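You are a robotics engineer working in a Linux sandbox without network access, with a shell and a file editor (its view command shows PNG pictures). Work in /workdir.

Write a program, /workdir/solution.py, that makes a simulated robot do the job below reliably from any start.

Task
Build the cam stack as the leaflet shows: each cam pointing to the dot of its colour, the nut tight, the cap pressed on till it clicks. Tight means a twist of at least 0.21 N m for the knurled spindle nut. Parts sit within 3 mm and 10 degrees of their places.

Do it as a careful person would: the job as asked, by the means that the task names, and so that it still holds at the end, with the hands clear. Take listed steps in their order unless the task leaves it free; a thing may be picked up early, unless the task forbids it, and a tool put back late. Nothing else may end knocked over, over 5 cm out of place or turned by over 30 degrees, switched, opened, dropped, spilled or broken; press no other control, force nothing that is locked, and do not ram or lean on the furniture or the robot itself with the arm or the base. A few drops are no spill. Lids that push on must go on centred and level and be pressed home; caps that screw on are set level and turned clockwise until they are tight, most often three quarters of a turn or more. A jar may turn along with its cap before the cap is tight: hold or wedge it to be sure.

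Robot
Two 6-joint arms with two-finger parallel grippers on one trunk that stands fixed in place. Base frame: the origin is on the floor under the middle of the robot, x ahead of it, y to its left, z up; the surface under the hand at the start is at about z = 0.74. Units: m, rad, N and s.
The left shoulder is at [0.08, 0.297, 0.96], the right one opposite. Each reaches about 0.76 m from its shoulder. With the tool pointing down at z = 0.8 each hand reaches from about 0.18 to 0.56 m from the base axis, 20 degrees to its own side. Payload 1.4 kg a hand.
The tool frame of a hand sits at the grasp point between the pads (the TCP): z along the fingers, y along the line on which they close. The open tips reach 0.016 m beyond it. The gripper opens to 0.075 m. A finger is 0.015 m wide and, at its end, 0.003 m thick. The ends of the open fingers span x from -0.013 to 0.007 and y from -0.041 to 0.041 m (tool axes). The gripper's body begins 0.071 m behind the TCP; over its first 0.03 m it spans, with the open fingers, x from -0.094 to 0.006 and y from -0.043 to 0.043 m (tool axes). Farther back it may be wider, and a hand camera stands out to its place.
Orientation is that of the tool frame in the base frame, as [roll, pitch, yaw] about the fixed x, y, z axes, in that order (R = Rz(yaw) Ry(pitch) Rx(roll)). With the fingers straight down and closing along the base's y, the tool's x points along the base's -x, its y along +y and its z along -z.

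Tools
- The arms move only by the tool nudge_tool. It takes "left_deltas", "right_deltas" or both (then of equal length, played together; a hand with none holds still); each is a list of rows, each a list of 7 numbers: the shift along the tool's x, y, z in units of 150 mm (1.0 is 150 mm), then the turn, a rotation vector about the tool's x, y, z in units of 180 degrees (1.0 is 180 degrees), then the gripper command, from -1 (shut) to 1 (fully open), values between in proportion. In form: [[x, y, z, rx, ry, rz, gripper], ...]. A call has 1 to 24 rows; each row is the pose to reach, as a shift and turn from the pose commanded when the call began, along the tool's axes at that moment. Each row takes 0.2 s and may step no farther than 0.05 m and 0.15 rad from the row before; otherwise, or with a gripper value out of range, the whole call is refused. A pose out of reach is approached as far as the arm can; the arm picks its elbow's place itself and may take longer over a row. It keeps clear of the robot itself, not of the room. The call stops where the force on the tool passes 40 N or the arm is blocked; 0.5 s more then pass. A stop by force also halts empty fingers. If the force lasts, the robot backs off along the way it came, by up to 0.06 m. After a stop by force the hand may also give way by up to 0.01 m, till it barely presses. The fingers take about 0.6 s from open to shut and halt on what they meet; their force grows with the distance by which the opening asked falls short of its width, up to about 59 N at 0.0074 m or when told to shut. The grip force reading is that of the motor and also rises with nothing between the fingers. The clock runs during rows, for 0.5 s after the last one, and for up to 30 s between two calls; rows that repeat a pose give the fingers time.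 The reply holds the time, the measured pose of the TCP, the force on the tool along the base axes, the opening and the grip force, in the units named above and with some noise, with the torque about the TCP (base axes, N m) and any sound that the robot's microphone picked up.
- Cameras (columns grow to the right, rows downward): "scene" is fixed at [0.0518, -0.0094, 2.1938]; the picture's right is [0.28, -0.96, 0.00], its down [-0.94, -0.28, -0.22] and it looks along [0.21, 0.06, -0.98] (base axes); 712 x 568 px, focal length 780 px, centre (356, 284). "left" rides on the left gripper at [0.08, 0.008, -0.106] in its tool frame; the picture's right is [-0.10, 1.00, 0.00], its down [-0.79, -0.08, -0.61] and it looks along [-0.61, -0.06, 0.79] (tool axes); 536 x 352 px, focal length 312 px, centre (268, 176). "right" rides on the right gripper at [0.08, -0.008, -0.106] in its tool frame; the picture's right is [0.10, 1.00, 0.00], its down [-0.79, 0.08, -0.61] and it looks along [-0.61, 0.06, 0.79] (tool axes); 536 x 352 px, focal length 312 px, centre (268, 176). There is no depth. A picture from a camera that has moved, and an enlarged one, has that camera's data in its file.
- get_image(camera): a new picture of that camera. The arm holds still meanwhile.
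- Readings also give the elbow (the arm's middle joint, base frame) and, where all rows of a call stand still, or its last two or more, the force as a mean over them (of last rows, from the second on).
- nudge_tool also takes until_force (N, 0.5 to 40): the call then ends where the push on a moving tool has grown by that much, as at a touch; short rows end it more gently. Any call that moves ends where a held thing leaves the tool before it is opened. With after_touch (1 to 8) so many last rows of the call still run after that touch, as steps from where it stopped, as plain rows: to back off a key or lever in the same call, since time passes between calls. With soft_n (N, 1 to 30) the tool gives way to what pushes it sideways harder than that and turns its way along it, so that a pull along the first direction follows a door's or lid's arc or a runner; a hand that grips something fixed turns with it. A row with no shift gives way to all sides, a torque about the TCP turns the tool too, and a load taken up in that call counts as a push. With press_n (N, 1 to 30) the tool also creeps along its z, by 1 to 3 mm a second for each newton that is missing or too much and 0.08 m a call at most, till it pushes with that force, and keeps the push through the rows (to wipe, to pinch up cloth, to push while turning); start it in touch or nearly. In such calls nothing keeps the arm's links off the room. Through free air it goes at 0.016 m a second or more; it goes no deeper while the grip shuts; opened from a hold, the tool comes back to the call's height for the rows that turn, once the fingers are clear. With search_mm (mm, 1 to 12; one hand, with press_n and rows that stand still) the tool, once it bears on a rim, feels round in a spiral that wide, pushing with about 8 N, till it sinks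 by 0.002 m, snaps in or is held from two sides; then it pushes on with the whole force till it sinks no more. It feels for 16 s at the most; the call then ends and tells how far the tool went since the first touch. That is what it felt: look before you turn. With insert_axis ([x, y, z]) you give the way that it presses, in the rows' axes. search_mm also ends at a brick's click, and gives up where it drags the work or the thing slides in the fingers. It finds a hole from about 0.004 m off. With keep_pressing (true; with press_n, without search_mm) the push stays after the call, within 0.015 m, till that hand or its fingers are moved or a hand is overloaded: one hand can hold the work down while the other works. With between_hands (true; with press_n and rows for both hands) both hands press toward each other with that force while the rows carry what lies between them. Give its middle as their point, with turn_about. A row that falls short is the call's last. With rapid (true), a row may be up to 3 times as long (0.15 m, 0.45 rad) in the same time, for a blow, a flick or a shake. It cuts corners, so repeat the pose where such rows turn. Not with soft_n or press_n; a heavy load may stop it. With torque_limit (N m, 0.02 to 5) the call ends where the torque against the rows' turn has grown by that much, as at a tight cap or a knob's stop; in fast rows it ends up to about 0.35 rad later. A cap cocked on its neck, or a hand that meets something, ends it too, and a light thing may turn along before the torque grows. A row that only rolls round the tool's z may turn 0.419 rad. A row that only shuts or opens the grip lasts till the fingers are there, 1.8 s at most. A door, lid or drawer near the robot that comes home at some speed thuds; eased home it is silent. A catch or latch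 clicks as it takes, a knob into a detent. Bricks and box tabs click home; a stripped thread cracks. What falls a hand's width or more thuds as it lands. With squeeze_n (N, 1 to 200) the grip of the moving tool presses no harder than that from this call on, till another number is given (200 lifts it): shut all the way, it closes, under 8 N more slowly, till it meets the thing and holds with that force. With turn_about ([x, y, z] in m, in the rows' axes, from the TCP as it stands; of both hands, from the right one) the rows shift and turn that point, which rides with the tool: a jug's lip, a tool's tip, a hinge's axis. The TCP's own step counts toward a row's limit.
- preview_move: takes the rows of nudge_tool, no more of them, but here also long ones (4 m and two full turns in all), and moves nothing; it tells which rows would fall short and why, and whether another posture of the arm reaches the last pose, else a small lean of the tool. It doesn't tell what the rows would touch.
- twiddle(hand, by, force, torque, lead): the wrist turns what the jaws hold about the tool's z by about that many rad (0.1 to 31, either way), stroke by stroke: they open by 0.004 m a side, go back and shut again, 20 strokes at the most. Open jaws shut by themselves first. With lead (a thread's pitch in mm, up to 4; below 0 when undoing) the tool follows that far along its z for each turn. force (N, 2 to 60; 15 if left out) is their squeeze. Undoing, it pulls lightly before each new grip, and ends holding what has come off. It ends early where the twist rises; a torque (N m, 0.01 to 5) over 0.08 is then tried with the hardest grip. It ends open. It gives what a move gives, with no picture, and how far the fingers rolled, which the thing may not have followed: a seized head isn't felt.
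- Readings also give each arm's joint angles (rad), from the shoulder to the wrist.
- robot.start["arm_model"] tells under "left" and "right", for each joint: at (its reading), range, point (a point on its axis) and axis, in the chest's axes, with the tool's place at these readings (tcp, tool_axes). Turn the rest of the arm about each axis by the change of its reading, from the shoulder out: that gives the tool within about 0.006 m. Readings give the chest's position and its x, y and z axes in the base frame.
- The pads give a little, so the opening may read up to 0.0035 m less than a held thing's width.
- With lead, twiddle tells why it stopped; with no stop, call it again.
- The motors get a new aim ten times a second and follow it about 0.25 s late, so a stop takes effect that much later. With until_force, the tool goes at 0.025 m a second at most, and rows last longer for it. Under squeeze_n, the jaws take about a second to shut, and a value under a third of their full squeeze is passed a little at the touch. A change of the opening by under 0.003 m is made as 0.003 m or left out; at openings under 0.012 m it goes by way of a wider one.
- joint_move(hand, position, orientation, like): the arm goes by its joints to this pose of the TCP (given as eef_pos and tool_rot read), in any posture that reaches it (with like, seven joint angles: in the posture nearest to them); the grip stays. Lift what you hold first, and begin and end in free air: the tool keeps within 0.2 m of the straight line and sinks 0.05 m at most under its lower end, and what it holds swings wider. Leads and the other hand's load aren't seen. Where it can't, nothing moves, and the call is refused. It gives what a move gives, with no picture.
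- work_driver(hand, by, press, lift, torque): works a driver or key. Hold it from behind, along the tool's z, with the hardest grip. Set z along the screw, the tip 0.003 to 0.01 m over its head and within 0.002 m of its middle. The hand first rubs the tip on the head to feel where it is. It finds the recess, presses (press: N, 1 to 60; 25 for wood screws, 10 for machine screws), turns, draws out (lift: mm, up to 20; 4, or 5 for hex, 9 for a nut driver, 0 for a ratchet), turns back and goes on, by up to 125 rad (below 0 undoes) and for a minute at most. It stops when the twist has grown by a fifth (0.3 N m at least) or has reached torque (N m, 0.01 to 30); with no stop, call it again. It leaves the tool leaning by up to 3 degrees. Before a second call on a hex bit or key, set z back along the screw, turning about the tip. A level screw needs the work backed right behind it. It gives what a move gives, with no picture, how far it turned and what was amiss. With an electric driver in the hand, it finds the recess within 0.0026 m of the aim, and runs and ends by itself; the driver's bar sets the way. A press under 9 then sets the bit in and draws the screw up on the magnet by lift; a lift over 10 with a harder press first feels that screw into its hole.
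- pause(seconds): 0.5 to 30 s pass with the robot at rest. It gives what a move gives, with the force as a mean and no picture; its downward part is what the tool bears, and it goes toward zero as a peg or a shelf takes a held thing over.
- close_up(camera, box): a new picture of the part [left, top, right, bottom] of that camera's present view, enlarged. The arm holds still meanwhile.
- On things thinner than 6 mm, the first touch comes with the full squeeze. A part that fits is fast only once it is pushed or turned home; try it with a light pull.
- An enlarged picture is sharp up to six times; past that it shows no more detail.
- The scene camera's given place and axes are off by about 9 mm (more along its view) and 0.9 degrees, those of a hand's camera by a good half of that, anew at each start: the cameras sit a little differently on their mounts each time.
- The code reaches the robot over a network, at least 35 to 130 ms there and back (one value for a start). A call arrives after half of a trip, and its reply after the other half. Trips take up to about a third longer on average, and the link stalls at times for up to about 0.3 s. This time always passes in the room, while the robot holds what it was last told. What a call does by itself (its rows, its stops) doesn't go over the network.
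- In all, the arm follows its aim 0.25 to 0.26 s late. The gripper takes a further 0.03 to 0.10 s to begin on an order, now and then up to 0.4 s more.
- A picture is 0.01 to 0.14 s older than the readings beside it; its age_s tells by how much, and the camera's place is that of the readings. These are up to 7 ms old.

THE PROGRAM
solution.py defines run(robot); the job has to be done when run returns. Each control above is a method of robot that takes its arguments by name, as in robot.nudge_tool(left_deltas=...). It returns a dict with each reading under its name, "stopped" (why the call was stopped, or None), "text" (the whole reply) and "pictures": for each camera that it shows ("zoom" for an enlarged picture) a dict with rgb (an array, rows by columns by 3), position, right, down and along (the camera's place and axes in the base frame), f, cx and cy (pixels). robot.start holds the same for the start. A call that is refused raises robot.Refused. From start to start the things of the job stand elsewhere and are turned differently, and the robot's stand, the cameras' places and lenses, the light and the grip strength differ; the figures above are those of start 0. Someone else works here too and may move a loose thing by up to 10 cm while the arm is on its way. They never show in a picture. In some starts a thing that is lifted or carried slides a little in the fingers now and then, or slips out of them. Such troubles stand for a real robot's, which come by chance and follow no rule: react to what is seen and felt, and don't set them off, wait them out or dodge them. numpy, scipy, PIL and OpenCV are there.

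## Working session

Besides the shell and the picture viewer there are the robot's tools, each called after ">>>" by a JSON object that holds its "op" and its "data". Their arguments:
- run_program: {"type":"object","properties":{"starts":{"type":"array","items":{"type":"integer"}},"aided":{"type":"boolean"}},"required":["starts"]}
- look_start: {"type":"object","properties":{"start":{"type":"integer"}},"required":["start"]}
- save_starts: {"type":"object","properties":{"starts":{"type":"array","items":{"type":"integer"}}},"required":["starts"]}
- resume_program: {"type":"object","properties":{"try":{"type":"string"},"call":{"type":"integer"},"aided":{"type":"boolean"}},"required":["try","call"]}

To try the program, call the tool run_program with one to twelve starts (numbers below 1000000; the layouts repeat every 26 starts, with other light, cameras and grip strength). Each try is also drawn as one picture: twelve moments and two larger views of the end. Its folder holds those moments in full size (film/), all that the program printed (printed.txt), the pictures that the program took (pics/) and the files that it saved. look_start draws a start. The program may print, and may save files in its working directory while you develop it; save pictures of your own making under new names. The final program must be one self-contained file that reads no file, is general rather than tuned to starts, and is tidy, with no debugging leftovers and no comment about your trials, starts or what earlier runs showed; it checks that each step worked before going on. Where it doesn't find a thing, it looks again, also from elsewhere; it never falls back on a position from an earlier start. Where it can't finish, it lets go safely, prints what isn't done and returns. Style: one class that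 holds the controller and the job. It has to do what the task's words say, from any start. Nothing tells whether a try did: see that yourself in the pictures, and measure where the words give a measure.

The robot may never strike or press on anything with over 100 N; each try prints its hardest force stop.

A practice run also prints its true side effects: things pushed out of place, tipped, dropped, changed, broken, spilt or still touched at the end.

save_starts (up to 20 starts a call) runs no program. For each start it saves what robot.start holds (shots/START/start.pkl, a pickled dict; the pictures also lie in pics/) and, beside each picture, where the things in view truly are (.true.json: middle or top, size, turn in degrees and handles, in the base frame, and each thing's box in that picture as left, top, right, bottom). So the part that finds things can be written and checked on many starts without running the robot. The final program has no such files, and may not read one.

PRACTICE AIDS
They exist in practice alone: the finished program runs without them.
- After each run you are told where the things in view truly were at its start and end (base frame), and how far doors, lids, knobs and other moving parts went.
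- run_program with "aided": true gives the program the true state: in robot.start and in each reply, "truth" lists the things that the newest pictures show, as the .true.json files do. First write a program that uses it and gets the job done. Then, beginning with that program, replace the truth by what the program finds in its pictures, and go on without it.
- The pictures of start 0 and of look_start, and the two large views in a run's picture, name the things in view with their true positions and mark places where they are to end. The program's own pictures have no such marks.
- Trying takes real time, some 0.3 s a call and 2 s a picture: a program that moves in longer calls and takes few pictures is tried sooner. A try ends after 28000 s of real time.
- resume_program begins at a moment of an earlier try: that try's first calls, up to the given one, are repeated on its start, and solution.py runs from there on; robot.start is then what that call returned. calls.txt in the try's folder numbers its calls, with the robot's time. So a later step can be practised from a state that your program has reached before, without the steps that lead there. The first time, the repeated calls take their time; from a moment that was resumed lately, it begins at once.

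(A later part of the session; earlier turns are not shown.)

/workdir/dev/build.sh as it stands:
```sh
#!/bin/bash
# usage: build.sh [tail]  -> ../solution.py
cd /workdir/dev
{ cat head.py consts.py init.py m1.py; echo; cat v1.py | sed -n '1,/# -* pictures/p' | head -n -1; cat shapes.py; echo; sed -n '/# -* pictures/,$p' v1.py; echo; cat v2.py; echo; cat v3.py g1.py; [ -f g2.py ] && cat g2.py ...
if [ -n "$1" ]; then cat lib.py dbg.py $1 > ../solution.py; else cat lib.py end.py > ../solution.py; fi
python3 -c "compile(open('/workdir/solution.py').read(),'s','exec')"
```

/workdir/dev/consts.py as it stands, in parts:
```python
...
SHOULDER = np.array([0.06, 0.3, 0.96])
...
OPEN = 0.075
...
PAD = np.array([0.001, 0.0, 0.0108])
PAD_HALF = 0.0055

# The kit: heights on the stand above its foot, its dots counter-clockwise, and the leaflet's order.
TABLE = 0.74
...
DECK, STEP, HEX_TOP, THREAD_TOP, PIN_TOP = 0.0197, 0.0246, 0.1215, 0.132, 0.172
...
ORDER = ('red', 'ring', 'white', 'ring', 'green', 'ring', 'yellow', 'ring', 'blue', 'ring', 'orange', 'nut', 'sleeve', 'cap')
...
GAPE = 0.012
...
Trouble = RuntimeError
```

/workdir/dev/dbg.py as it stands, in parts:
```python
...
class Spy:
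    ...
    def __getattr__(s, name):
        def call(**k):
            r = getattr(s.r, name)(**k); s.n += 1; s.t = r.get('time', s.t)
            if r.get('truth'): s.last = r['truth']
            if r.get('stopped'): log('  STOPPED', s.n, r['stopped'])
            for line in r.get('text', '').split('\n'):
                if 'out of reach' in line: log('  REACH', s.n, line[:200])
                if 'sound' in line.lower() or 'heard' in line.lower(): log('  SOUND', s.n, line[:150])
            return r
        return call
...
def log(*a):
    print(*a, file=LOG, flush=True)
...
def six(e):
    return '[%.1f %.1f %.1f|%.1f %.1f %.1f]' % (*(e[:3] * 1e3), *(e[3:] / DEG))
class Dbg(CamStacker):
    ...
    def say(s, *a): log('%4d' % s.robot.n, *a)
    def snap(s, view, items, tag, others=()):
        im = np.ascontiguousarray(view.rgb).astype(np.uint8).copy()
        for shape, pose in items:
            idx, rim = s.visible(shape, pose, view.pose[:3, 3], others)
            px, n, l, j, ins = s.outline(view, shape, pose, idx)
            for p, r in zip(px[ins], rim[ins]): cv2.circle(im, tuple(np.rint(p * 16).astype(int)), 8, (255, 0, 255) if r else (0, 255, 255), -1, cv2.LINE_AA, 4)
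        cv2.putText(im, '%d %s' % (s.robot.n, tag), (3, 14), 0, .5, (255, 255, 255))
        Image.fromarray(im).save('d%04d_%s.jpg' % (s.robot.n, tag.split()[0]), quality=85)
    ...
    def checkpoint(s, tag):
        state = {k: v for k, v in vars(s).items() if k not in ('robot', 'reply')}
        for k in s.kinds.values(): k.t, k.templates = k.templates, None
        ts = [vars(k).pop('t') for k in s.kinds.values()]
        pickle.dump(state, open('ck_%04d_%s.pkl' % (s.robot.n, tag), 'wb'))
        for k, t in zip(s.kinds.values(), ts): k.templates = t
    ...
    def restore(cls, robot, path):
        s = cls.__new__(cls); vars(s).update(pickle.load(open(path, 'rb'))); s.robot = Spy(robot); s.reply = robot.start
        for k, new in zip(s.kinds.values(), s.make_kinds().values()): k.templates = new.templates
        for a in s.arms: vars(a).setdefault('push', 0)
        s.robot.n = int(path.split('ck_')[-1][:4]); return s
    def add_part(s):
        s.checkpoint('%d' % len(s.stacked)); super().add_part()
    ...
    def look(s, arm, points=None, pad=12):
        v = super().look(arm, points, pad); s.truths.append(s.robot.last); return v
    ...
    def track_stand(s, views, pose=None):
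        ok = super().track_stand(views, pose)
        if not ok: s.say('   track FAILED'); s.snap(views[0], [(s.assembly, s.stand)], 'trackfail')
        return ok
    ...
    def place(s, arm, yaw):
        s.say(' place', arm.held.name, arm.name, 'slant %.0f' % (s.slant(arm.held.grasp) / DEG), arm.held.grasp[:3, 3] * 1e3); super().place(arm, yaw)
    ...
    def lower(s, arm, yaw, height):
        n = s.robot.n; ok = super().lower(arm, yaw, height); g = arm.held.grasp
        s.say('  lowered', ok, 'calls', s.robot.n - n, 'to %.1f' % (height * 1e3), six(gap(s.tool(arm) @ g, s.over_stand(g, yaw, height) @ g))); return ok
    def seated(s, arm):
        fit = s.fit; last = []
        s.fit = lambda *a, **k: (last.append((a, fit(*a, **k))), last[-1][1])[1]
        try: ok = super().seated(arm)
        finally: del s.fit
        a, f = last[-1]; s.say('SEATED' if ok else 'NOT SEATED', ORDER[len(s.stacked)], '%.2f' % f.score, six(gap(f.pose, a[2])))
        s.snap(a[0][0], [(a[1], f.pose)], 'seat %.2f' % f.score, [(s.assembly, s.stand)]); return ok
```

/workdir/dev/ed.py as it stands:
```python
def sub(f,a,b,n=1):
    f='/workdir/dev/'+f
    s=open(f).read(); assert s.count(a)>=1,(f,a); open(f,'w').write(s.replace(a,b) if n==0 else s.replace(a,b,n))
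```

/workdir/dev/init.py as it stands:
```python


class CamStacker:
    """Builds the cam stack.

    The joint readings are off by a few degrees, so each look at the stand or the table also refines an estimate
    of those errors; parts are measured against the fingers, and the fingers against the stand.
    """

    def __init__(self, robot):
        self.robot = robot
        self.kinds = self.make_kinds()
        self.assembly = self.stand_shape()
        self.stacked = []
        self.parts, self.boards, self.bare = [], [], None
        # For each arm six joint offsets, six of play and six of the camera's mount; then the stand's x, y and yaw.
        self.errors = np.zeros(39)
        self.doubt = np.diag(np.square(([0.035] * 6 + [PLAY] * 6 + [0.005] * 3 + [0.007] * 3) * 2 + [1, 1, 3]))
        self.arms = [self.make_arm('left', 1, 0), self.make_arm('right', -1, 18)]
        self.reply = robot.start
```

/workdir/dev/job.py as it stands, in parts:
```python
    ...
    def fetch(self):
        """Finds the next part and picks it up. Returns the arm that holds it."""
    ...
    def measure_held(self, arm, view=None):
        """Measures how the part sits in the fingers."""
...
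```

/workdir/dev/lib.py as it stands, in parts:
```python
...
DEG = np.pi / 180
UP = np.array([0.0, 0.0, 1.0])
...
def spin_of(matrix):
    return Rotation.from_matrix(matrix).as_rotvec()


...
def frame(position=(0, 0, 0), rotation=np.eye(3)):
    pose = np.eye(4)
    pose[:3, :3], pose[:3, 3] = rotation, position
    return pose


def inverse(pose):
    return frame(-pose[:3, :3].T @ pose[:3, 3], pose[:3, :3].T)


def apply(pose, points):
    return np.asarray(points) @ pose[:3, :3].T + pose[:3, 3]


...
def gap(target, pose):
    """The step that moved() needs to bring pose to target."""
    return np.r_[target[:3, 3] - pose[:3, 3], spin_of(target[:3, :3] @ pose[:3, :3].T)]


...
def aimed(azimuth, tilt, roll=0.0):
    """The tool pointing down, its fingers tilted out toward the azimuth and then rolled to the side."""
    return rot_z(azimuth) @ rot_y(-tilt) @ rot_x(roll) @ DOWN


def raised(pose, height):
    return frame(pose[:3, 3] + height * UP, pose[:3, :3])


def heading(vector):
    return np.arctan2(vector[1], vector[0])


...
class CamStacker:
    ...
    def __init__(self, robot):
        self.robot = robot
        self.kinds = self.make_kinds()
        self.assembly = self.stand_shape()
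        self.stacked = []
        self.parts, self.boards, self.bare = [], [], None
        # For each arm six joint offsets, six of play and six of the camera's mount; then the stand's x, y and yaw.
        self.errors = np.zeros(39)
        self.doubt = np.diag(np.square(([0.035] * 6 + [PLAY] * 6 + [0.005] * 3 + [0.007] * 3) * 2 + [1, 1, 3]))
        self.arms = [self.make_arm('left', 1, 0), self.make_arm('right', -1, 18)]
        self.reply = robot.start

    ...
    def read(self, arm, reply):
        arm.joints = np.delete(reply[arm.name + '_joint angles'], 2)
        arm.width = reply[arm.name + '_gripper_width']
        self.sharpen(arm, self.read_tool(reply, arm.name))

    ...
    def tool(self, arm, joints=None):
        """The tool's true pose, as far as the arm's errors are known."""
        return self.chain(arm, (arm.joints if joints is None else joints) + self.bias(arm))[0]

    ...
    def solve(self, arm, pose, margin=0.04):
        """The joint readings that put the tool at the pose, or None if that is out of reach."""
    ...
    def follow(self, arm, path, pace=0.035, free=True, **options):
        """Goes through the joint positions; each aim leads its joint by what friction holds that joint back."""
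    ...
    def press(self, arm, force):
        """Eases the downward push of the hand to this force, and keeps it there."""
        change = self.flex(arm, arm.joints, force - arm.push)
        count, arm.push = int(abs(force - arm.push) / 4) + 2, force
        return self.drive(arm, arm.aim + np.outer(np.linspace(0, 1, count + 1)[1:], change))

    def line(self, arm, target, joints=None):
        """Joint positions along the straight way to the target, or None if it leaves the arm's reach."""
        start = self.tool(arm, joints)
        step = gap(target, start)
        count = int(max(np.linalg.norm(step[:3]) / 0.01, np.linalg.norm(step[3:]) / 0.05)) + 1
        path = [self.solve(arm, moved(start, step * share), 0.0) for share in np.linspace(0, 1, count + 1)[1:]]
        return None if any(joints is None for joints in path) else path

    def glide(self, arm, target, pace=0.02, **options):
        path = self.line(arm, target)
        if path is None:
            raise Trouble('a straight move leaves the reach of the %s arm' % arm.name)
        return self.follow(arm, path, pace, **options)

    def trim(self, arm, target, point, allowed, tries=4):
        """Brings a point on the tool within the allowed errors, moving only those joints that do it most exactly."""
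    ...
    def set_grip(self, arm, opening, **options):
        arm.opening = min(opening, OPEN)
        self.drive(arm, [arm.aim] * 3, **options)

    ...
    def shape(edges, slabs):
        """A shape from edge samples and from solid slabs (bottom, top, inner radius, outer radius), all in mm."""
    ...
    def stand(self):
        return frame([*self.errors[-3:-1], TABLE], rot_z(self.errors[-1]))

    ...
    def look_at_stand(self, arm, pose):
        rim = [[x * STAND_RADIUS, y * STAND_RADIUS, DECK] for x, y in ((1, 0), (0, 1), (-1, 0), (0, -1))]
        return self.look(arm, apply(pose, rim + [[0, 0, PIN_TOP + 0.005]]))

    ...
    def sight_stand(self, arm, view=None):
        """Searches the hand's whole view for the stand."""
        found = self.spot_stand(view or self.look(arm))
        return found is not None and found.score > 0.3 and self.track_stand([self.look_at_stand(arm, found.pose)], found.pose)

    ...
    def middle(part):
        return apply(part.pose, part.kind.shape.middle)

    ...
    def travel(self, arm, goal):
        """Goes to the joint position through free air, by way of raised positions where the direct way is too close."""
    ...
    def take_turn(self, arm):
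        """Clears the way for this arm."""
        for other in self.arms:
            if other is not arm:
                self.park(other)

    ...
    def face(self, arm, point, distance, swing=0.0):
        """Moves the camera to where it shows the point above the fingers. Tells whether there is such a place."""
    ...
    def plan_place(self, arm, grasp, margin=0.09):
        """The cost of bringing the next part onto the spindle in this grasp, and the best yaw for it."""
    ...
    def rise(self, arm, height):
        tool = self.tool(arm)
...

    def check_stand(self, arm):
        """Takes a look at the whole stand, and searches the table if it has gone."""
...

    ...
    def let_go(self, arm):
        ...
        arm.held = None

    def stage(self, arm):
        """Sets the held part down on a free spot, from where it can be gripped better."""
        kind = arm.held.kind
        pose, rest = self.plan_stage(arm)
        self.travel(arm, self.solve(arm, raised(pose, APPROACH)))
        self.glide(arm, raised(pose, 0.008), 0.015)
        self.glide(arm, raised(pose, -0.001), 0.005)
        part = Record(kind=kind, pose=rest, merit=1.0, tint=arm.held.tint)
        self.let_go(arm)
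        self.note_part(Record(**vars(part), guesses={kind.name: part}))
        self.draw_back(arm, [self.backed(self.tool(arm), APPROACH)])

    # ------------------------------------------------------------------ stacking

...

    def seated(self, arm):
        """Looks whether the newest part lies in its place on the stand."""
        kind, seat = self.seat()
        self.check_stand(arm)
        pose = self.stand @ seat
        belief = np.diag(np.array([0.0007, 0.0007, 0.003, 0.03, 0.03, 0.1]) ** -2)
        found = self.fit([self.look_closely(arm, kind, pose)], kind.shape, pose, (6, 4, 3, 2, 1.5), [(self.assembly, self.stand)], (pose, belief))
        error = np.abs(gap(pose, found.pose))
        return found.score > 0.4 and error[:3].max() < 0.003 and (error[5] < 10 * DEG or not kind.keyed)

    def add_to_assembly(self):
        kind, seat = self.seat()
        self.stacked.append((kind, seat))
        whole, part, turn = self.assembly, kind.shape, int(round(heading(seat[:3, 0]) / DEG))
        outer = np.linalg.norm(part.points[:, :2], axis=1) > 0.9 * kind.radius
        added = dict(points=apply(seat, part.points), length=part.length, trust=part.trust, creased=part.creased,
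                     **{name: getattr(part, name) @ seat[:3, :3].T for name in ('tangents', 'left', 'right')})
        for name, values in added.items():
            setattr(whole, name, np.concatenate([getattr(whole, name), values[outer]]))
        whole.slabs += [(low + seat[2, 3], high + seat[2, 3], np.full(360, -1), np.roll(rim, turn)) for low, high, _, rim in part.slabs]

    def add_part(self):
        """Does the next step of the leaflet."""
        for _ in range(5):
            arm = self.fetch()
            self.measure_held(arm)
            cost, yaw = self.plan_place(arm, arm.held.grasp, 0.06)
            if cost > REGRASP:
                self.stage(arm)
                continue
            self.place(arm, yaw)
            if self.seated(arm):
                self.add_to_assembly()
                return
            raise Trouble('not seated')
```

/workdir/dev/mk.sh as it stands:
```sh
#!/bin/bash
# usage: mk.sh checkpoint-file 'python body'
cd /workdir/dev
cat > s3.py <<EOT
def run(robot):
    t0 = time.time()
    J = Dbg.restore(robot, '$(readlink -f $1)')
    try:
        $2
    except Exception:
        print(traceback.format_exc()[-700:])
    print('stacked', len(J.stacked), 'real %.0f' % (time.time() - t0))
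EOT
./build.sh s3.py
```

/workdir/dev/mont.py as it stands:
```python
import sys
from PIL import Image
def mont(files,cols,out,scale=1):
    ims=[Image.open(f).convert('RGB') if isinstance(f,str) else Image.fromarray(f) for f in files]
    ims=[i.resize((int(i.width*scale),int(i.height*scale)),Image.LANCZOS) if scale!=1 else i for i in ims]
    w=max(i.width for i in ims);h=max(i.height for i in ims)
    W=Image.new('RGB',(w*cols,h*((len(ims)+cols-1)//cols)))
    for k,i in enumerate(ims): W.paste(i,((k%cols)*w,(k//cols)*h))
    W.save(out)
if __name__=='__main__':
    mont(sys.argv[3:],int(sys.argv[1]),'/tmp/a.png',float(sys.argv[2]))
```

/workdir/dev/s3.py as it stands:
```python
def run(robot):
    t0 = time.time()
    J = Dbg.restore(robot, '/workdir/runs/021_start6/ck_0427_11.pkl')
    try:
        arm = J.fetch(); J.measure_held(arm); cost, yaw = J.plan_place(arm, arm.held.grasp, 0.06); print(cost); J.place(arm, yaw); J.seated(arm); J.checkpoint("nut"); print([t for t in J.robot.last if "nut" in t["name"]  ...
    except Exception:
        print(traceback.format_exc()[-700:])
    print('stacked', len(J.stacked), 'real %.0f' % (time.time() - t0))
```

```bash
cd /workdir/dev; python3 - <<'EOF'
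from ed import sub
s=open('job.py').read()
a=s.index("    def seated(self, arm):"); b=s.index("    def add_to_assembly(self):"); c=s.index("    def add_part(self):")
new1='''    def sight_height(self, arm, heights):
        """Looks for the next part on the spindle near each of the heights. Returns its pose on the stand, or None."""
        kind, seat = self.seat()
        poses = [self.stand @ raised(seat, height - seat[2, 3]) for height in heights]
        view = self.look(arm, np.vstack([apply(pose, kind.shape.points[::9]) for pose in poses]), 22)
        belief = np.diag(np.array([0.0007, 0.0007, 0.003, 0.03, 0.03, 0.1]) ** -2)
        found = max((self.fit([view], kind.shape, pose, (6, 4, 3, 2, 1.5), [(self.assembly, self.stand)], (pose, belief))
                     for pose in poses), key=lambda found: found.score)
        return inverse(self.stand) @ found.pose if found.score > 0.45 else None

    def find_on_spindle(self, arm):
        """Where the next part is on the stand, be it in its place or higher up, or None."""
        kind, seat = self.seat()
        self.check_stand(arm)
        ledge = LEDGES[kind.name] + kind.half
        for heights in ([seat[2, 3]] if kind.name not in ('nut', 'cap') else [], np.r_[np.arange(seat[2, 3], ledge, 0.005), ledge]):
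            pose = self.sight_height(arm, heights) if len(heights) else None
            if pose is not None:
                return pose
        return None

    def in_place(self, pose):
        kind, seat = self.seat()
        error = np.abs(gap(seat, pose))
        return error[:3].max() < 0.003 and (error[5] < 10 * DEG or not kind.keyed)

'''
new2='''    # ------------------------------------------------------------ the nut and the cap

    def upright(self, arm, height, swing=0.0, tilt=0.0):
        """The tool over the spindle with its fingertips at the height, swung round from the way its arm points."""
        rotation = aimed(heading(self.stand[:3, 3] - SHOULDER * [1, arm.sign, 1]) + swing, tilt)
        return frame(self.stand[:3, 3] + height * UP - rotation @ TIP, rotation)

    def straddle(self, height, radius):
        """Brings the nearer hand down round the spindle, open and upright. Returns its arm."""
        arm = min(self.arms, key=lambda arm: np.linalg.norm(self.stand[:3, 3] - SHOULDER * [1, arm.sign, 1]))
        self.take_turn(arm)
        hovers = [self.solve(arm, self.upright(arm, PIN_TOP + 0.025, 0, tilt * DEG)) for tilt in range(0, 30, 4)]
        if all(joints is None for joints in hovers):
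            raise Trouble('the stand is out of reach')
        arm.opening = 2 * radius + GAPE + 0.002
        self.travel(arm, next(joints for joints in hovers if joints is not None))
        if not self.track_stand([self.look_at_stand(arm, self.stand)]):
            raise Trouble('the stand has been moved')
        self.glide(arm, self.upright(arm, height), 0.012)
        return arm

    def swivel(self, arm, height, swing, free=False):
        """Swings the upright hand round the spindle. Returns the twist that it then bears, clockwise."""
        start = spin_of(self.tool(arm)[:3, :3] @ self.upright(arm, height)[:3, :3].T)[2]
        swings = np.linspace(start, swing, int(abs(swing - start) / 0.07) + 2)[1:]
        path = [self.solve(arm, self.upright(arm, height, swing), 0.0) for swing in swings]
        if any(joints is None for joints in path) or not self.follow(arm, path, 0.036, free):
            raise Trouble('the hand cannot turn the nut')
        return self.reply[arm.name + '_moment'][2]

    def take_nut(self, arm, height, swing, look):
        """Grips the nut afresh, at this swing of the hand. Returns the height of its middle."""
        kind = self.kinds['nut']
        if arm.opening < 2 * kind.radius:
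            self.set_grip(arm, 2 * kind.radius + GAPE + 0.002)
        self.swivel(arm, height, swing, True)
        if look:
            pose = self.sight_height(arm, [height]) if self.track_stand([self.look_at_stand(arm, self.stand)]) else None
            if pose is None:
                raise Trouble('the nut is not where it should be')
            height = pose[2, 3]
        self.trim(arm, self.upright(arm, height, swing), PAD, np.array([0.002, 0.002, 0.0013, 0.03, 0.03, 0.2]), 3)
        self.set_grip(arm, 0)
        if abs(arm.width + 0.001 - 2 * kind.radius) > 0.002:
            raise Trouble('the fingers missed the nut')
        return height

    def run_down(self, arm, height):
        """Turns the nut on, stroke by stroke, until it meets the stack. Returns the height of its middle."""
        home = self.seat()[1][2, 3]
        for stroke in range(30):
            height = self.take_nut(arm, height, SWING, stroke % 4 == 0)
            for swing in np.linspace(SWING, -SWING, 2 if height > home + 0.8 * PITCH else 7)[1:]:
                twist = self.swivel(arm, height, swing)
                if twist > np.median(self.idle) + 0.08 and height < home + 2 * PITCH:
                    return height
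                self.idle.append(twist)
            height = max(height - PITCH * SWING / np.pi, home - 0.001)
        raise Trouble('the nut does not run down')

    def tighten(self, arm, height):
        """Turns the nut in small steps while pressing the stand onto the table. Returns the twist that it reached."""
        height = self.take_nut(arm, height, 30 * DEG, True)
        self.press(arm, HOLD_DOWN)
        twists = []
        for swing in np.arange(26, -40, -4) * DEG:
            twists.append(self.swivel(arm, height, swing) - np.median(self.idle))
            if twists[-1] > TWIST:
                break
            if sum(twist > 0.6 * TWIST for twist in twists) in (5, 8):
                self.press(arm, arm.push + 3)
        self.press(arm, 0)
        return max(twists)

    def screw_nut(self, height):
        """Screws the nut down from this height and tightens it."""
        arm = self.straddle(height, self.kinds['nut'].radius)
        for _ in range(4):
            height = self.run_down(arm, height)
            twist = self.tighten(arm, height)
            if twist > 0.85 * TWIST:
                self.withdraw(arm)
                return arm
        raise Trouble('the nut does not get tight')

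    def withdraw(self, arm):
        """Lets go of what is on the spindle and rises clear of the pin."""
        self.let_go(arm)
        self.rise(arm, TABLE + PIN_TOP + 0.045 - self.tool(arm)[2, 3])
        arm.opening = OPEN

'''
s=s[:a]+new1+s[b:c]+new2+s[c:]
open('job.py','w').write(s)
sub('job.py',"""        self.let_go(arm)
        self.rise(arm, PIN_TOP + 0.03 - self.tool(arm)[2, 3] + TABLE)
        arm.opening = OPEN

    def sight""","""        self.withdraw(arm)

    def sight""")
sub('consts.py',"PAD_HALF = 0.0055\n","TIP = np.array([0.0007, 0.0, 0.0163])\n")
sub('consts.py',"\nHUES =","""
# Where each kind of part can come to rest short of its place.
LEDGES = dict(cam=HEX_TOP, ring=HEX_TOP, nut=THREAD_TOP, sleeve=PIN_TOP - 0.001, cap=PIN_TOP - 0.002)

# The nut: its thread, half a stroke of the hand, the twist aimed at, and the push that keeps the stand from turning.
PITCH = 0.0015
SWING = 65 * DEG
TWIST = 0.31
HOLD_DOWN = 12

HUES =""")
sub('init.py',"        self.parts, self.boards","        self.idle = [0.09] * 2\n        self.parts, self.boards")
sub('dbg.py',"        for a in s.arms: vars(a)","        vars(s).setdefault('idle', [0.09] * 2)\n        for a in s.arms: vars(a)")
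sub('dbg.py',"                if 'sound' in line.lower() or 'heard' in line.lower(): log('  SOUND', s.n, line[:150])\n","                if name == 'nudge_tool' and not line.startswith(('left', 'right', 'chest', 'time', 'stopped')): log('  TEXT', s.n, line[:150])\n")
s=open('dbg.py').read(); a=s.index("    def seated(s, arm):")
s=s[:a]+'''    def sight_height(s, arm, heights):
        fit = s.fit; last = []
        s.fit = lambda *a, **k: (last.append((a, fit(*a, **k))), last[-1][1])[1]
        try: pose = super().sight_height(arm, heights)
        finally: del s.fit
        a, f = max(last, key=lambda x: x[1].score); s.say('ON SPINDLE' if pose is not None else 'NOT ON SPINDLE', ORDER[len(s.stacked)], '%.2f' % f.score, six(gap(inverse(s.stand) @ f.pose, s.seat()[1])))
        s.snap(a[0][0], [(a[1], f.pose)], 'seat %.2f' % f.score, [(s.assembly, s.stand)]); return pose
    def swivel(s, arm, height, swing, free=False):
        t = super().swivel(arm, height, swing, free)
        if not free: s.say('  swivel %.0f twist %.2f push %.0f/%.0f' % (swing / DEG, t, arm.push, s.reply[arm.name + '_wrist_force'][2]), six(gap(s.tool(arm), s.upright(arm, height, swing))))
        return t
    def tighten(s, arm, height):
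        t = super().tighten(arm, height); s.say('TIGHTENED %.2f idle %.2f' % (t, np.median(s.idle))); return t
    def truth(s, *names):
        return ' '.join('%s %s yaw %.0f tilt %.0f;' % (t['name'][-6:], np.array(t['centre']) * 1e3, t['yaw'], t['tilt']) for t in s.robot.last or [] if any(n in t['name'] for n in names))
'''
open('dbg.py','w').write(s)
EOF
grep -n PAD_HALF *.py | grep -v lib.py
./mk.sh ../runs/022_start6/ck_0451_nut.pkl 'arm = J.arms[1]; pose = J.find_on_spindle(arm); J.screw_nut(pose[2, 3]); pose = J.find_on_spindle(arm); print(J.in_place(pose)); J.add_to_assembly(); J.checkpoint("12"); arm = J.fetch(); J.measure_held(arm); cost, yaw = J.plan_place(arm, arm.held.grasp, 0.06); J.place(arm, yaw); pose = J.find_on_spindle(arm); print(J.in_place(pose)); J.add_to_assembly(); J.checkpoint("13"); arm = J.fetch(); J.measure_held(arm); cost, yaw = J.plan_place(arm, arm.held.grasp, 0.06); J.checkpoint("held"); J.place(arm, yaw); J.find_on_spindle(arm); J.checkpoint("cap")'
```

```text
(no output)
```

>>> {"op": "resume_program", "data": {"try": "022_start6", "call": 451, "aided": true}}

```text
start 6: the program ran to its end; ended at 995 s after 109 calls; force stops 0; side effects: none; picture: runs/031_start6/film.png
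truly, at the start (base frame, m): spindle stand middle [0.522, -0.103, 0.826], turned 68.0 degrees; red cam middle [0.553, 0.272, 0.762], turned 72.0 degrees; brass spacer ring middle [0.457, -0.216, 0.762], turned -137.0 degrees; white cam middle [0.486, 0.198, 0.762], turned 138.0 degrees; brass spacer ring middle [0.374, -0.286, 0.744], turned -106.0 degrees; green cam middle [0.414, 0.179, 0.762], turned -120.0 degrees; brass spacer ring middle [0.402, -0.469, 0.744], turned 73.0 degrees; yellow cam middle [0.561, 0.182, 0.762], turned 21.0 degrees; brass spacer ring middle [0.627, -0.244, 0.744], turned 94.0 degrees; blue cam middle [0.551, 0.356, 0.762], turned 47.0 degrees; brass spacer ring middle [0.427, -0.421, 0.762], turned -36.0 degrees; orange cam middle [0.373, 0.313, 0.744], turned 59.0 degrees; bronze bearing sleeve middle [0.452, -0.367, 0.765], turned 9.0 degrees; knurled spindle nut middle [0.55, -0.351, 0.765], turned -90.0 degrees; black spindle cap middle [0.518, -0.434, 0.769], turned -146.0 degrees; black parts board middle [0.51, -0.32, 0.749], turned -90.0 degrees
truly, at the end (base frame, m): spindle stand middle [0.378, 0.002, 0.826], turned 33.0 degrees; red cam middle [0.384, -0.001, 0.768], turned -27.0 degrees; white cam middle [0.378, 0.009, 0.786], turned 93.0 degrees; green cam middle [0.373, -0.001, 0.804], turned -147.0 degrees; yellow cam middle [0.384, 0.006, 0.822], turned 32.0 degrees; blue cam middle [0.379, -0.004, 0.84], turned -88.0 degrees; orange cam middle [0.373, 0.005, 0.858], turned 151.0 degrees; bronze bearing sleeve middle [0.452, -0.367, 0.765], turned 9.0 degrees; knurled spindle nut middle [0.378, 0.002, 0.87], turned -90.0 degrees; black spindle cap middle [0.518, -0.434, 0.769], turned -146.0 degrees; black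 parts board middle [0.505, 0.263, 0.749], turned -87.0 degrees; black parts board middle [0.51, -0.32, 0.749], turned -90.0 degrees; cam stack leaflet middle [0.777, 0.023, 0.873], turned -90.0 degrees
); cost, yaw = J.plan_place(arm, arm.held.grasp, 0.06); J.checkpoint("held"); J.place(arm, yaw); J.find_on_spindle(arm); J.checkpoint("cap")
                                                    ~~~~~~~~~~~^^^^^^^^^^^^
  File "solution.py", line 1787, in screw_nut
    twist = self.tighten(arm, height)
  File "solution.py", line 1923, in tighten
    t = super().tighten(arm, height); s.say('TIGHTENED %.2f idle %.2f' % (t, np.median(s.idle))); return t
  File "solution.py", line 1770, in tighten
    height = self.take_nut(arm, height, 30 * DEG, True)
  File "solution.py", line 1747, in take_nut
    raise Trouble('the nut is not where it should be')
RuntimeError: the nut is not where it should be

stacked 11 real 499
```

```bash
cut -c1-120 /workdir/runs/031_start6/log.txt | grep -v -E "learn|refit"; ls /workdir/runs/031_start6/ck*
```

```text
 454 ON SPINDLE nut 0.59 [-0.6 -0.2 9.7|0.3 -0.7 -0.2]
 460 ON SPINDLE nut 0.62 [-0.4 -0.5 10.0|0.0 -0.3 -0.5]
 464   swivel -65 twist 0.10 push 0/2 [0.7 -0.3 1.1|0.1 0.1 0.4]
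 470   swivel -65 twist 0.08 push 0/1 [1.2 -0.6 -0.2|0.0 -0.2 0.4]
 477   swivel -65 twist 0.13 push 0/1 [0.1 0.1 -1.5|0.2 0.3 0.5]
 481   swivel -65 twist 0.08 push 0/0 [0.1 -0.2 -2.3|0.3 0.5 0.4]
 485 ON SPINDLE nut 0.68 [-0.4 -0.4 8.2|0.2 -0.1 0.3]
 488   swivel -65 twist 0.07 push 0/-0 [1.4 -0.5 0.6|0.0 -0.1 0.5]
 492   swivel -65 twist 0.11 push 0/1 [-0.4 -0.2 -2.3|0.2 0.3 0.5]
 496   swivel -65 twist 0.11 push 0/-0 [-0.2 -0.4 -1.3|0.4 0.2 0.4]
 500   swivel -65 twist 0.07 push 0/0 [-0.1 -0.5 -1.6|0.4 0.1 0.2]
 504 ON SPINDLE nut 0.67 [-0.5 -0.5 6.0|0.1 -0.2 -0.0]
 510   swivel -65 twist 0.06 push 0/0 [0.3 -0.3 -0.5|0.2 0.2 0.2]
 514   swivel -65 twist 0.05 push 0/0 [-0.6 0.2 -2.1|0.2 0.4 0.5]
 518   swivel -65 twist 0.10 push 0/0 [0.4 -0.2 -0.9|0.4 0.3 0.4]
 522   swivel -65 twist 0.11 push 0/-0 [-0.5 -0.3 -1.0|0.4 0.4 0.4]
 526 ON SPINDLE nut 0.69 [-0.6 -0.6 4.3|-0.2 -0.0 0.3]
 531   swivel -65 twist 0.09 push 0/-1 [-0.3 0.7 -0.9|0.4 0.5 0.9]
 537   swivel -65 twist 0.10 push 0/-0 [0.7 0.1 -0.9|0.1 0.0 0.8]
 542   swivel -65 twist 0.10 push 0/0 [0.2 0.1 -0.7|0.3 0.2 0.5]
 547   swivel -65 twist 0.08 push 0/-0 [-0.1 0.4 -1.0|0.4 0.3 0.5]
 551 ON SPINDLE nut 0.76 [-0.4 -0.4 1.7|0.1 -0.1 0.2]
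 553   swivel -65 twist 0.11 push 0/0 [0.4 0.6 -0.4|0.3 -0.1 0.8]
 557   swivel 43 twist 0.23 push 0/0 [1.7 -2.1 -0.4|0.1 0.1 0.9]
 560    track FAILEDls: cannot access '/workdir/runs/031_start6/ck*': No such file or directory
```

```bash
cd /workdir/dev; python3 - <<'EOF'
from ed import sub
sub('job.py',"2 if height > home + 0.8 * PITCH else 7","2 if height > home + 1.6 * PITCH else 7")
sub('job.py',"and height < home + 2 * PITCH:","and height < home + 2.5 * PITCH:")
sub('job.py',"        height = self.take_nut(arm, height, 30 * DEG, True)\n","        self.take_nut(arm, height, 30 * DEG, False)\n")
sub('job.py',"""        arm = self.straddle(height, self.kinds['nut'].radius)
        for _ in range(4):
            height = self.run_down(arm, height)
            twist = self.tighten(arm, height)
            if twist > 0.85 * TWIST:
                self.withdraw(arm)
                return arm
        raise Trouble('the nut does not get tight')
""","""        arm = self.straddle(height, self.kinds['nut'].radius)
        twist = self.tighten(arm, self.run_down(arm, height))
        self.withdraw(arm)
        if self.face(arm, self.stand[:3, 3] + 0.03 * UP, 0.27):
            self.sight_stand(arm)
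        return twist > 0.85 * TWIST
""")
EOF
cat > s4.py <<'EOF'
def run(robot):
    t0 = time.time()
    J = Dbg.restore(robot, '/workdir/runs/029_start6/ck_0551_last.pkl')
    try:
        arm = J.arms[1]
        J.set_grip(arm, 0, squeeze_n=200)
        h = J.run_down(arm, 0.1325); J.tighten(arm, h); J.withdraw(arm); J.face(arm, J.stand[:3, 3] + 0.03 * UP, 0.27); J.sight_stand(arm); log(J.truth('nut', 'stand', 'orange'))
        pose = J.find_on_spindle(arm); print(J.in_place(pose)); J.add_to_assembly(); J.checkpoint("12")
        arm = J.fetch(); J.measure_held(arm); cost, yaw = J.plan_place(arm, arm.held.grasp, 0.06); J.place(arm, yaw); pose = J.find_on_spindle(arm); print(J.in_place(pose)); J.add_to_assembly(); J.checkpoint("13")
        arm = J.fetch(); J.measure_held(arm); cost, yaw = J.plan_place(arm, arm.held.grasp, 0.06); J.checkpoint("held"); J.place(arm, yaw); J.find_on_spindle(arm); J.checkpoint("cap")
    except Exception:
        print(traceback.format_exc()[-500:])
    print('real', time.time() - t0)
EOF
./build.sh s4.py
```

```text
(no output)
```

>>> {"op": "resume_program", "data": {"try": "029_start6", "call": 551, "aided": true}}

```text
start 6: the program ran to its end; ended at 1090 s after 62 calls; force stops 0; side effects: cams bearing is still touched; picture: runs/032_start6/film.png
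truly, at the start (base frame, m): spindle stand middle [0.522, -0.103, 0.826], turned 68.0 degrees; red cam middle [0.553, 0.272, 0.762], turned 72.0 degrees; brass spacer ring middle [0.457, -0.216, 0.762], turned -137.0 degrees; white cam middle [0.486, 0.198, 0.762], turned 138.0 degrees; brass spacer ring middle [0.374, -0.286, 0.744], turned -106.0 degrees; green cam middle [0.414, 0.179, 0.762], turned -120.0 degrees; brass spacer ring middle [0.402, -0.469, 0.744], turned 73.0 degrees; yellow cam middle [0.561, 0.182, 0.762], turned 21.0 degrees; brass spacer ring middle [0.627, -0.244, 0.744], turned 94.0 degrees; blue cam middle [0.551, 0.356, 0.762], turned 47.0 degrees; brass spacer ring middle [0.427, -0.421, 0.762], turned -36.0 degrees; orange cam middle [0.373, 0.313, 0.744], turned 59.0 degrees; bronze bearing sleeve middle [0.452, -0.367, 0.765], turned 9.0 degrees; knurled spindle nut middle [0.55, -0.351, 0.765], turned -90.0 degrees; black spindle cap middle [0.518, -0.434, 0.769], turned -146.0 degrees; black parts board middle [0.51, -0.32, 0.749], turned -90.0 degrees
truly, at the end (base frame, m): spindle stand middle [0.376, 0.001, 0.826], turned 64.0 degrees; red cam middle [0.383, 0.001, 0.768], turned 4.0 degrees; white cam middle [0.373, 0.006, 0.786], turned 124.0 degrees; green cam middle [0.374, -0.005, 0.804], turned -116.0 degrees; yellow cam middle [0.38, 0.007, 0.822], turned 63.0 degrees; blue cam middle [0.38, -0.004, 0.84], turned -60.0 degrees; orange cam middle [0.37, 0.001, 0.858], turned -180.0 degrees; bronze bearing sleeve middle [0.379, 0.003, 0.919], turned 18.0 degrees; knurled spindle nut middle [0.376, 0.001, 0.87], turned -62.0 degrees; black spindle cap middle [0.518, -0.434, 0.769], turned -146.0 degrees; black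 parts board middle [0.505, 0.263, 0.749], turned -87.0 degrees; black parts board middle [0.51, -0.32, 0.749], turned -90.0 degrees; cam stack leaflet middle [0.777, 0.023, 0.873], turned -90.0 degrees
True
~~^^^^^^^^^^
  File "solution.py", line 1902, in place
    s.say(' place', arm.held.name, arm.name, 'slant %.0f' % (s.slant(arm.held.grasp) / DEG), arm.held.grasp[:3, 3] * 1e3); super().place(arm, yaw)
                                                                                                                           ~~~~~~~~~~~~~^^^^^^^^^^
  File "solution.py", line 1668, in place
    raise Trouble('the %s does not slide down' % arm.held.name)
RuntimeError: the sleeve does not slide down

real 172.25608730316162
```

```bash
cut -c1-120 /workdir/runs/032_start6/log.txt | grep -v -E "learn|refit"; ls /workdir/runs/032_start6/ck*
```

```text
 556 ON SPINDLE nut 0.63 [-0.5 -0.5 1.1|0.5 -0.6 -0.2]
 560   swivel 43 twist 0.09 push 0/-1 [-0.4 -2.1 0.3|0.0 0.3 0.4]
 561   swivel 22 twist 0.10 push 0/0 [-1.1 -2.3 0.4|0.0 0.2 0.3]
 562   swivel 0 twist 0.07 push 0/-1 [-1.0 -1.6 0.3|-0.0 0.3 0.2]
 563   swivel -22 twist 0.15 push 0/2 [-0.4 -0.8 0.8|0.2 0.2 0.6]
 564   swivel -43 twist 0.20 push 0/0 [-0.6 -0.6 0.5|0.3 -0.1 1.2]
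 569   swivel 26 twist 0.29 push 12/8 [0.1 -0.2 -2.0|0.1 -0.0 1.2]
 570   swivel 22 twist 0.34 push 12/8 [0.1 -0.1 -2.0|0.2 0.1 1.7]
 571   swivel 18 twist 0.36 push 12/8 [0.2 -0.2 -1.9|-0.1 0.1 2.2]
 572   swivel 14 twist 0.46 push 12/8 [0.0 -0.3 -1.9|0.0 0.1 2.3]
 573 TIGHTENED 0.37 idle 0.09
 stand [376.   1. 826.] yaw 64 tilt 0; ge cam [370.   1. 858.] yaw -180 tilt 0; le nut [376.   1. 870.] yaw -62 tilt 0;
 582 ON SPINDLE nut 0.60 [-0.4 0.3 -0.1|-0.1 -0.7 0.0]
 584   identify cam 0.25 ring 0.29 sleeve 0.76 nut 0.20 cap 0.19 [ 6.2 -1.2 -0.2] tilt 0
 585  pick sleeve right cost 1.2 tilt 8 [ 437. -382.  765.]
 592  picked True width 16.6 [ 0.8  0.  11.7]
 593  place sleeve right slant 8 [ 0.5 -0.2 12.1]
 600   lined [1.9 1.4 -1.1|0.4 0.1 0.4]
 613   lowered False calls 13 to 145.6 [1.3 1.1 25.8|2.1 -2.2 0.1]
/workdir/runs/032_start6/ck_0582_12.pkl
```

```bash
cd /workdir/runs/032_start6; tail -14 log.txt | cut -c1-120; sed -n '593,614p' calls.txt | tr '\n' ';'; python3 ../../dev/mont.py 3 0.8 $(ls d*.jpg | tail -3)
```

```text
 581    learn right stand 0.64/1.00 [-0.8 -0.6 1.2|0.0 -0.0 -0.5] 
 582 ON SPINDLE nut 0.60 [-0.4 0.3 -0.1|-0.1 -0.7 0.0]
 584   identify cam 0.25 ring 0.29 sleeve 0.76 nut 0.20 cap 0.19 [ 6.2 -1.2 -0.2] tilt 0
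 584    learn right table 0.77/1.00 [0.0 0.0 -2.0|0.0 0.0 0.0] 
 585  pick sleeve right cost 1.2 tilt 8 [ 437. -382.  765.]
 587    refit sleeve 0.78 [0.3 2.6 -1.2|-0.5 0.2 -0.6]
 587    learn right table 0.78/1.00 [0.0 0.0 -1.3|0.0 0.0 0.0] 
 592  picked True width 16.6 [ 0.8  0.  11.7]
 593    refit sleeve 0.73 [0.4 0.0 -0.3|0.3 -0.1 -0.7]
 593  place sleeve right slant 8 [ 0.5 -0.2 12.1]
 595    refit sleeve 0.79 [0.1 0.2 -0.3|-0.2 -0.1 0.8]
 595    learn right stand 0.58/0.47 [1.6 0.7 0.9|0.3 -0.4 -0.1] 
 600   lined [1.9 1.4 -1.1|0.4 0.1 0.4]
 613   lowered False calls 13 to 145.6 [1.3 1.1 25.8|2.1 -2.2 0.1]
593 1050.5 s close_up;594 1054.9 s nudge_tool;595 1055.0 s close_up;596 1056.6 s nudge_tool;597 1057.8 s nudge_tool;598 1059.1 s nudge_tool;599 1060.3 s nudge_tool;600 1061.6 s nudge_tool;601 1064.0 s nudge_tool;602 1065.8 s nudge_tool;603 1068.4 s nudge_tool;604 1070.4 s nudge_tool;605 1072.9 s nudge_tool;606 1074.9 s nudge_tool;607 1077.4 s nudge_tool;608 1079.1 s nudge_tool;609 1081.6 s nudge_tool;610 1083.5 s nudge_tool;611 1085.9 s nudge_tool;612 1087.5 s nudge_tool;613 1090.0 s nudge_tool;
```

View /tmp/a.png

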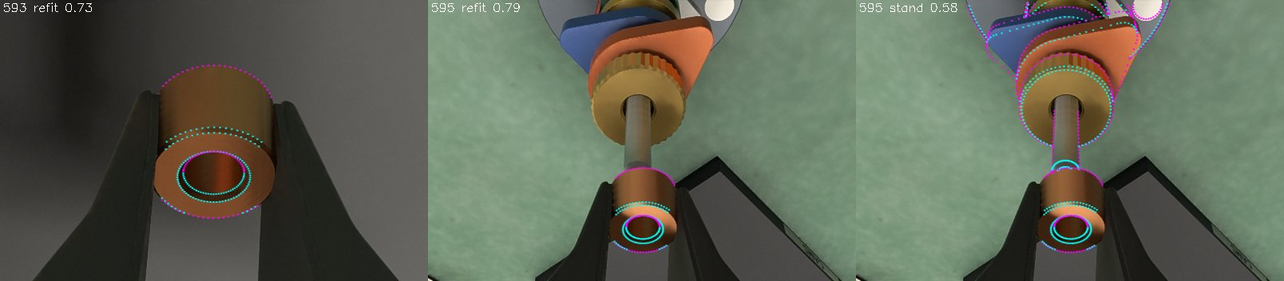

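```bash
cd /workdir/dev; cat >> dbg.py <<'EOF'
    verbose = False
    def follow(s, arm, path, pace=0.035, free=True, **o):
        j0, lag = arm.joints.copy(), arm.aim - arm.joints
        ok = super().follow(arm, path, pace, free, **o)
        if s.verbose: s.say('      ask', np.rint((path[-1] - j0) * 1e3).astype(int), 'err', np.rint((arm.joints - path[-1]) * 1e3).astype(int), 'lag0', np.rint(lag * 1e3).astype(int))
        return ok
EOF
./mk.sh ../runs/032_start6/ck_0582_12.pkl 'J.verbose = True; arm = J.fetch(); J.measure_held(arm); J.checkpoint("held"); cost, yaw = J.plan_place(arm, arm.held.grasp, 0.06); J.place(arm, yaw)'
```

```text
(no output)
```

>>> {"op": "resume_program", "data": {"try": "032_start6", "call": 582, "aided": true}}

```text
start 6: the program ran to its end; ended at 1065 s after 19 calls; force stops 0; side effects: none; picture: runs/033_start6/film.png
truly, at the start (base frame, m): spindle stand middle [0.522, -0.103, 0.826], turned 68.0 degrees; red cam middle [0.553, 0.272, 0.762], turned 72.0 degrees; brass spacer ring middle [0.457, -0.216, 0.762], turned -137.0 degrees; white cam middle [0.486, 0.198, 0.762], turned 138.0 degrees; brass spacer ring middle [0.374, -0.286, 0.744], turned -106.0 degrees; green cam middle [0.414, 0.179, 0.762], turned -120.0 degrees; brass spacer ring middle [0.402, -0.469, 0.744], turned 73.0 degrees; yellow cam middle [0.561, 0.182, 0.762], turned 21.0 degrees; brass spacer ring middle [0.627, -0.244, 0.744], turned 94.0 degrees; blue cam middle [0.551, 0.356, 0.762], turned 47.0 degrees; brass spacer ring middle [0.427, -0.421, 0.762], turned -36.0 degrees; orange cam middle [0.373, 0.313, 0.744], turned 59.0 degrees; bronze bearing sleeve middle [0.452, -0.367, 0.765], turned 9.0 degrees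; knurled spindle nut middle [0.55, -0.351, 0.765], turned -90.0 degrees; black spindle cap middle [0.518, -0.434, 0.769], turned -146.0 degrees; black parts board middle [0.51, -0.32, 0.749], turned -90.0 degrees
truly, at the end (base frame, m): spindle stand middle [0.376, 0.001, 0.826], turned 64.0 degrees; red cam middle [0.383, 0.001, 0.768], turned 4.0 degrees; white cam middle [0.373, 0.006, 0.786], turned 124.0 degrees; green cam middle [0.374, -0.005, 0.804], turned -116.0 degrees; yellow cam middle [0.38, 0.007, 0.822], turned 62.0 degrees; blue cam middle [0.38, -0.004, 0.84], turned -60.0 degrees; orange cam middle [0.37, 0.001, 0.858], turned -180.0 degrees; bronze bearing sleeve middle [0.376, 0.001, 0.885], turned 17.0 degrees; knurled spindle nut middle [0.376, 0.001, 0.87], turned -62.0 degrees; black spindle cap middle [0.518, -0.434, 0.769], turned -146.0 degrees; black parts board middle [0.505, 0.263, 0.749], turned -87.0 degrees; black parts board middle [0.51, -0.32, 0.749], turned -90.0 degrees; cam stack leaflet middle [0.777, 0.023, 0.873], turned -90.0 degrees
stacked 12 real 37
```

```bash
cut -c1-130 /workdir/runs/033_start6/log.txt; ls /workdir/runs/033_start6/ck*
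```

```text
 583       ask [-914 -160  636 -559  -79 -811] err [-3 -4  2 -4 -4 -2] lag0 [ -6  28 -22  10  -6  12]
 584   identify cam 0.25 ring 0.27 sleeve 0.77 nut 0.21 cap 0.18 [ 5.8 -1.  -0.2] tilt 0
 584    learn right table 0.78/1.00 [0.0 0.0 -1.4|0.0 0.0 0.0] 
 585       ask [ -8   8 -11 -12 -13  50] err [-1  2  0 -2 -6  1] lag0 [ -7  20  16 -12  -9 -11]
 585  pick sleeve right cost 1.2 tilt 8 [ 436.5 -381.8  765. ]
 586       ask [   5   63   41 -103    6    3] err [ 5  0 -2 -3 -3  2] lag0 [ -7  20 -15 -13  -7  11]
 587    refit sleeve 0.77 [1.1 2.6 -1.8|-0.9 0.2 2.0]
 587    learn right table 0.77/1.00 [0.0 0.0 -1.8|0.0 0.0 0.0] 
 588       ask [  7  28  36 -73  10   6] err [ 3  5 -7  4 -2  5] lag0 [  7  17  20 -16  13  12]
 589       ask [ 0  0  0  0 13 13] err [-3 -1 -1  1 -6 -1] lag0 [  6  19  19 -16  11   9]
 590       ask [  0   8  12 -20  -4 -17] err [ 0 -2  5 -6  2 -4] lag0 [ 3  1  1 -1 13 13]
 592       ask [   0 -106  -73  179    0    0] err [ 0 -1  7  4  2  1] lag0 [ -1  22  11  -9 -12 -11]
 592  picked True width 16.6 [ 0.6  0.  11.4]
 593    refit sleeve 0.73 [0.4 0.0 -0.1|-0.1 -0.3 0.7]
 593  place sleeve right slant 9 [ 0.3 -0.2 11.6]
 594       ask [ 915  105 -637  484   90  747] err [ 5  6 -4  5  3  2] lag0 [  1 -23 -16   9  -2   0]
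 595    refit sleeve 0.78 [0.1 0.2 -0.2|-0.2 -0.2 0.8]
 595    learn right stand 0.62/0.48 [1.9 1.3 1.2|0.5 -0.5 -0.3] 
 596       ask [ -6 -16  46 -48  -7  -3] err [ -4  15 -14   4   5  -5] lag0 [  7  15 -10   9   8  12]
 597       ask [  0  -7   0   8 -16   0] err [ 1  4  3 -2  5  0] lag0 [ -6 -36  22 -16 -14  -9]
 597   lined [0.1 -0.6 -2.3|-0.2 0.7 0.2]
 598       ask [   3   -7  155 -159    6    6] err [ 3  3 -7  8 -1  4] lag0 [ -1 -25  -3  15 -12   0]
 598   lowered True calls 1 to 145.6 [-1.1 0.9 0.7|-0.1 0.2 -0.1]
 599       ask [0 0 0 0 0 0] err [-3  0  1 -1 -2 -1] lag0 [  7 -24  18 -18  10  10]
 601       ask [   0    6 -246  240    0    0] err [-1  5  6  0  0 -1] lag0 [ 3  0 -1  1  2  0]
/workdir/runs/033_start6/ck_0593_held.pkl
```

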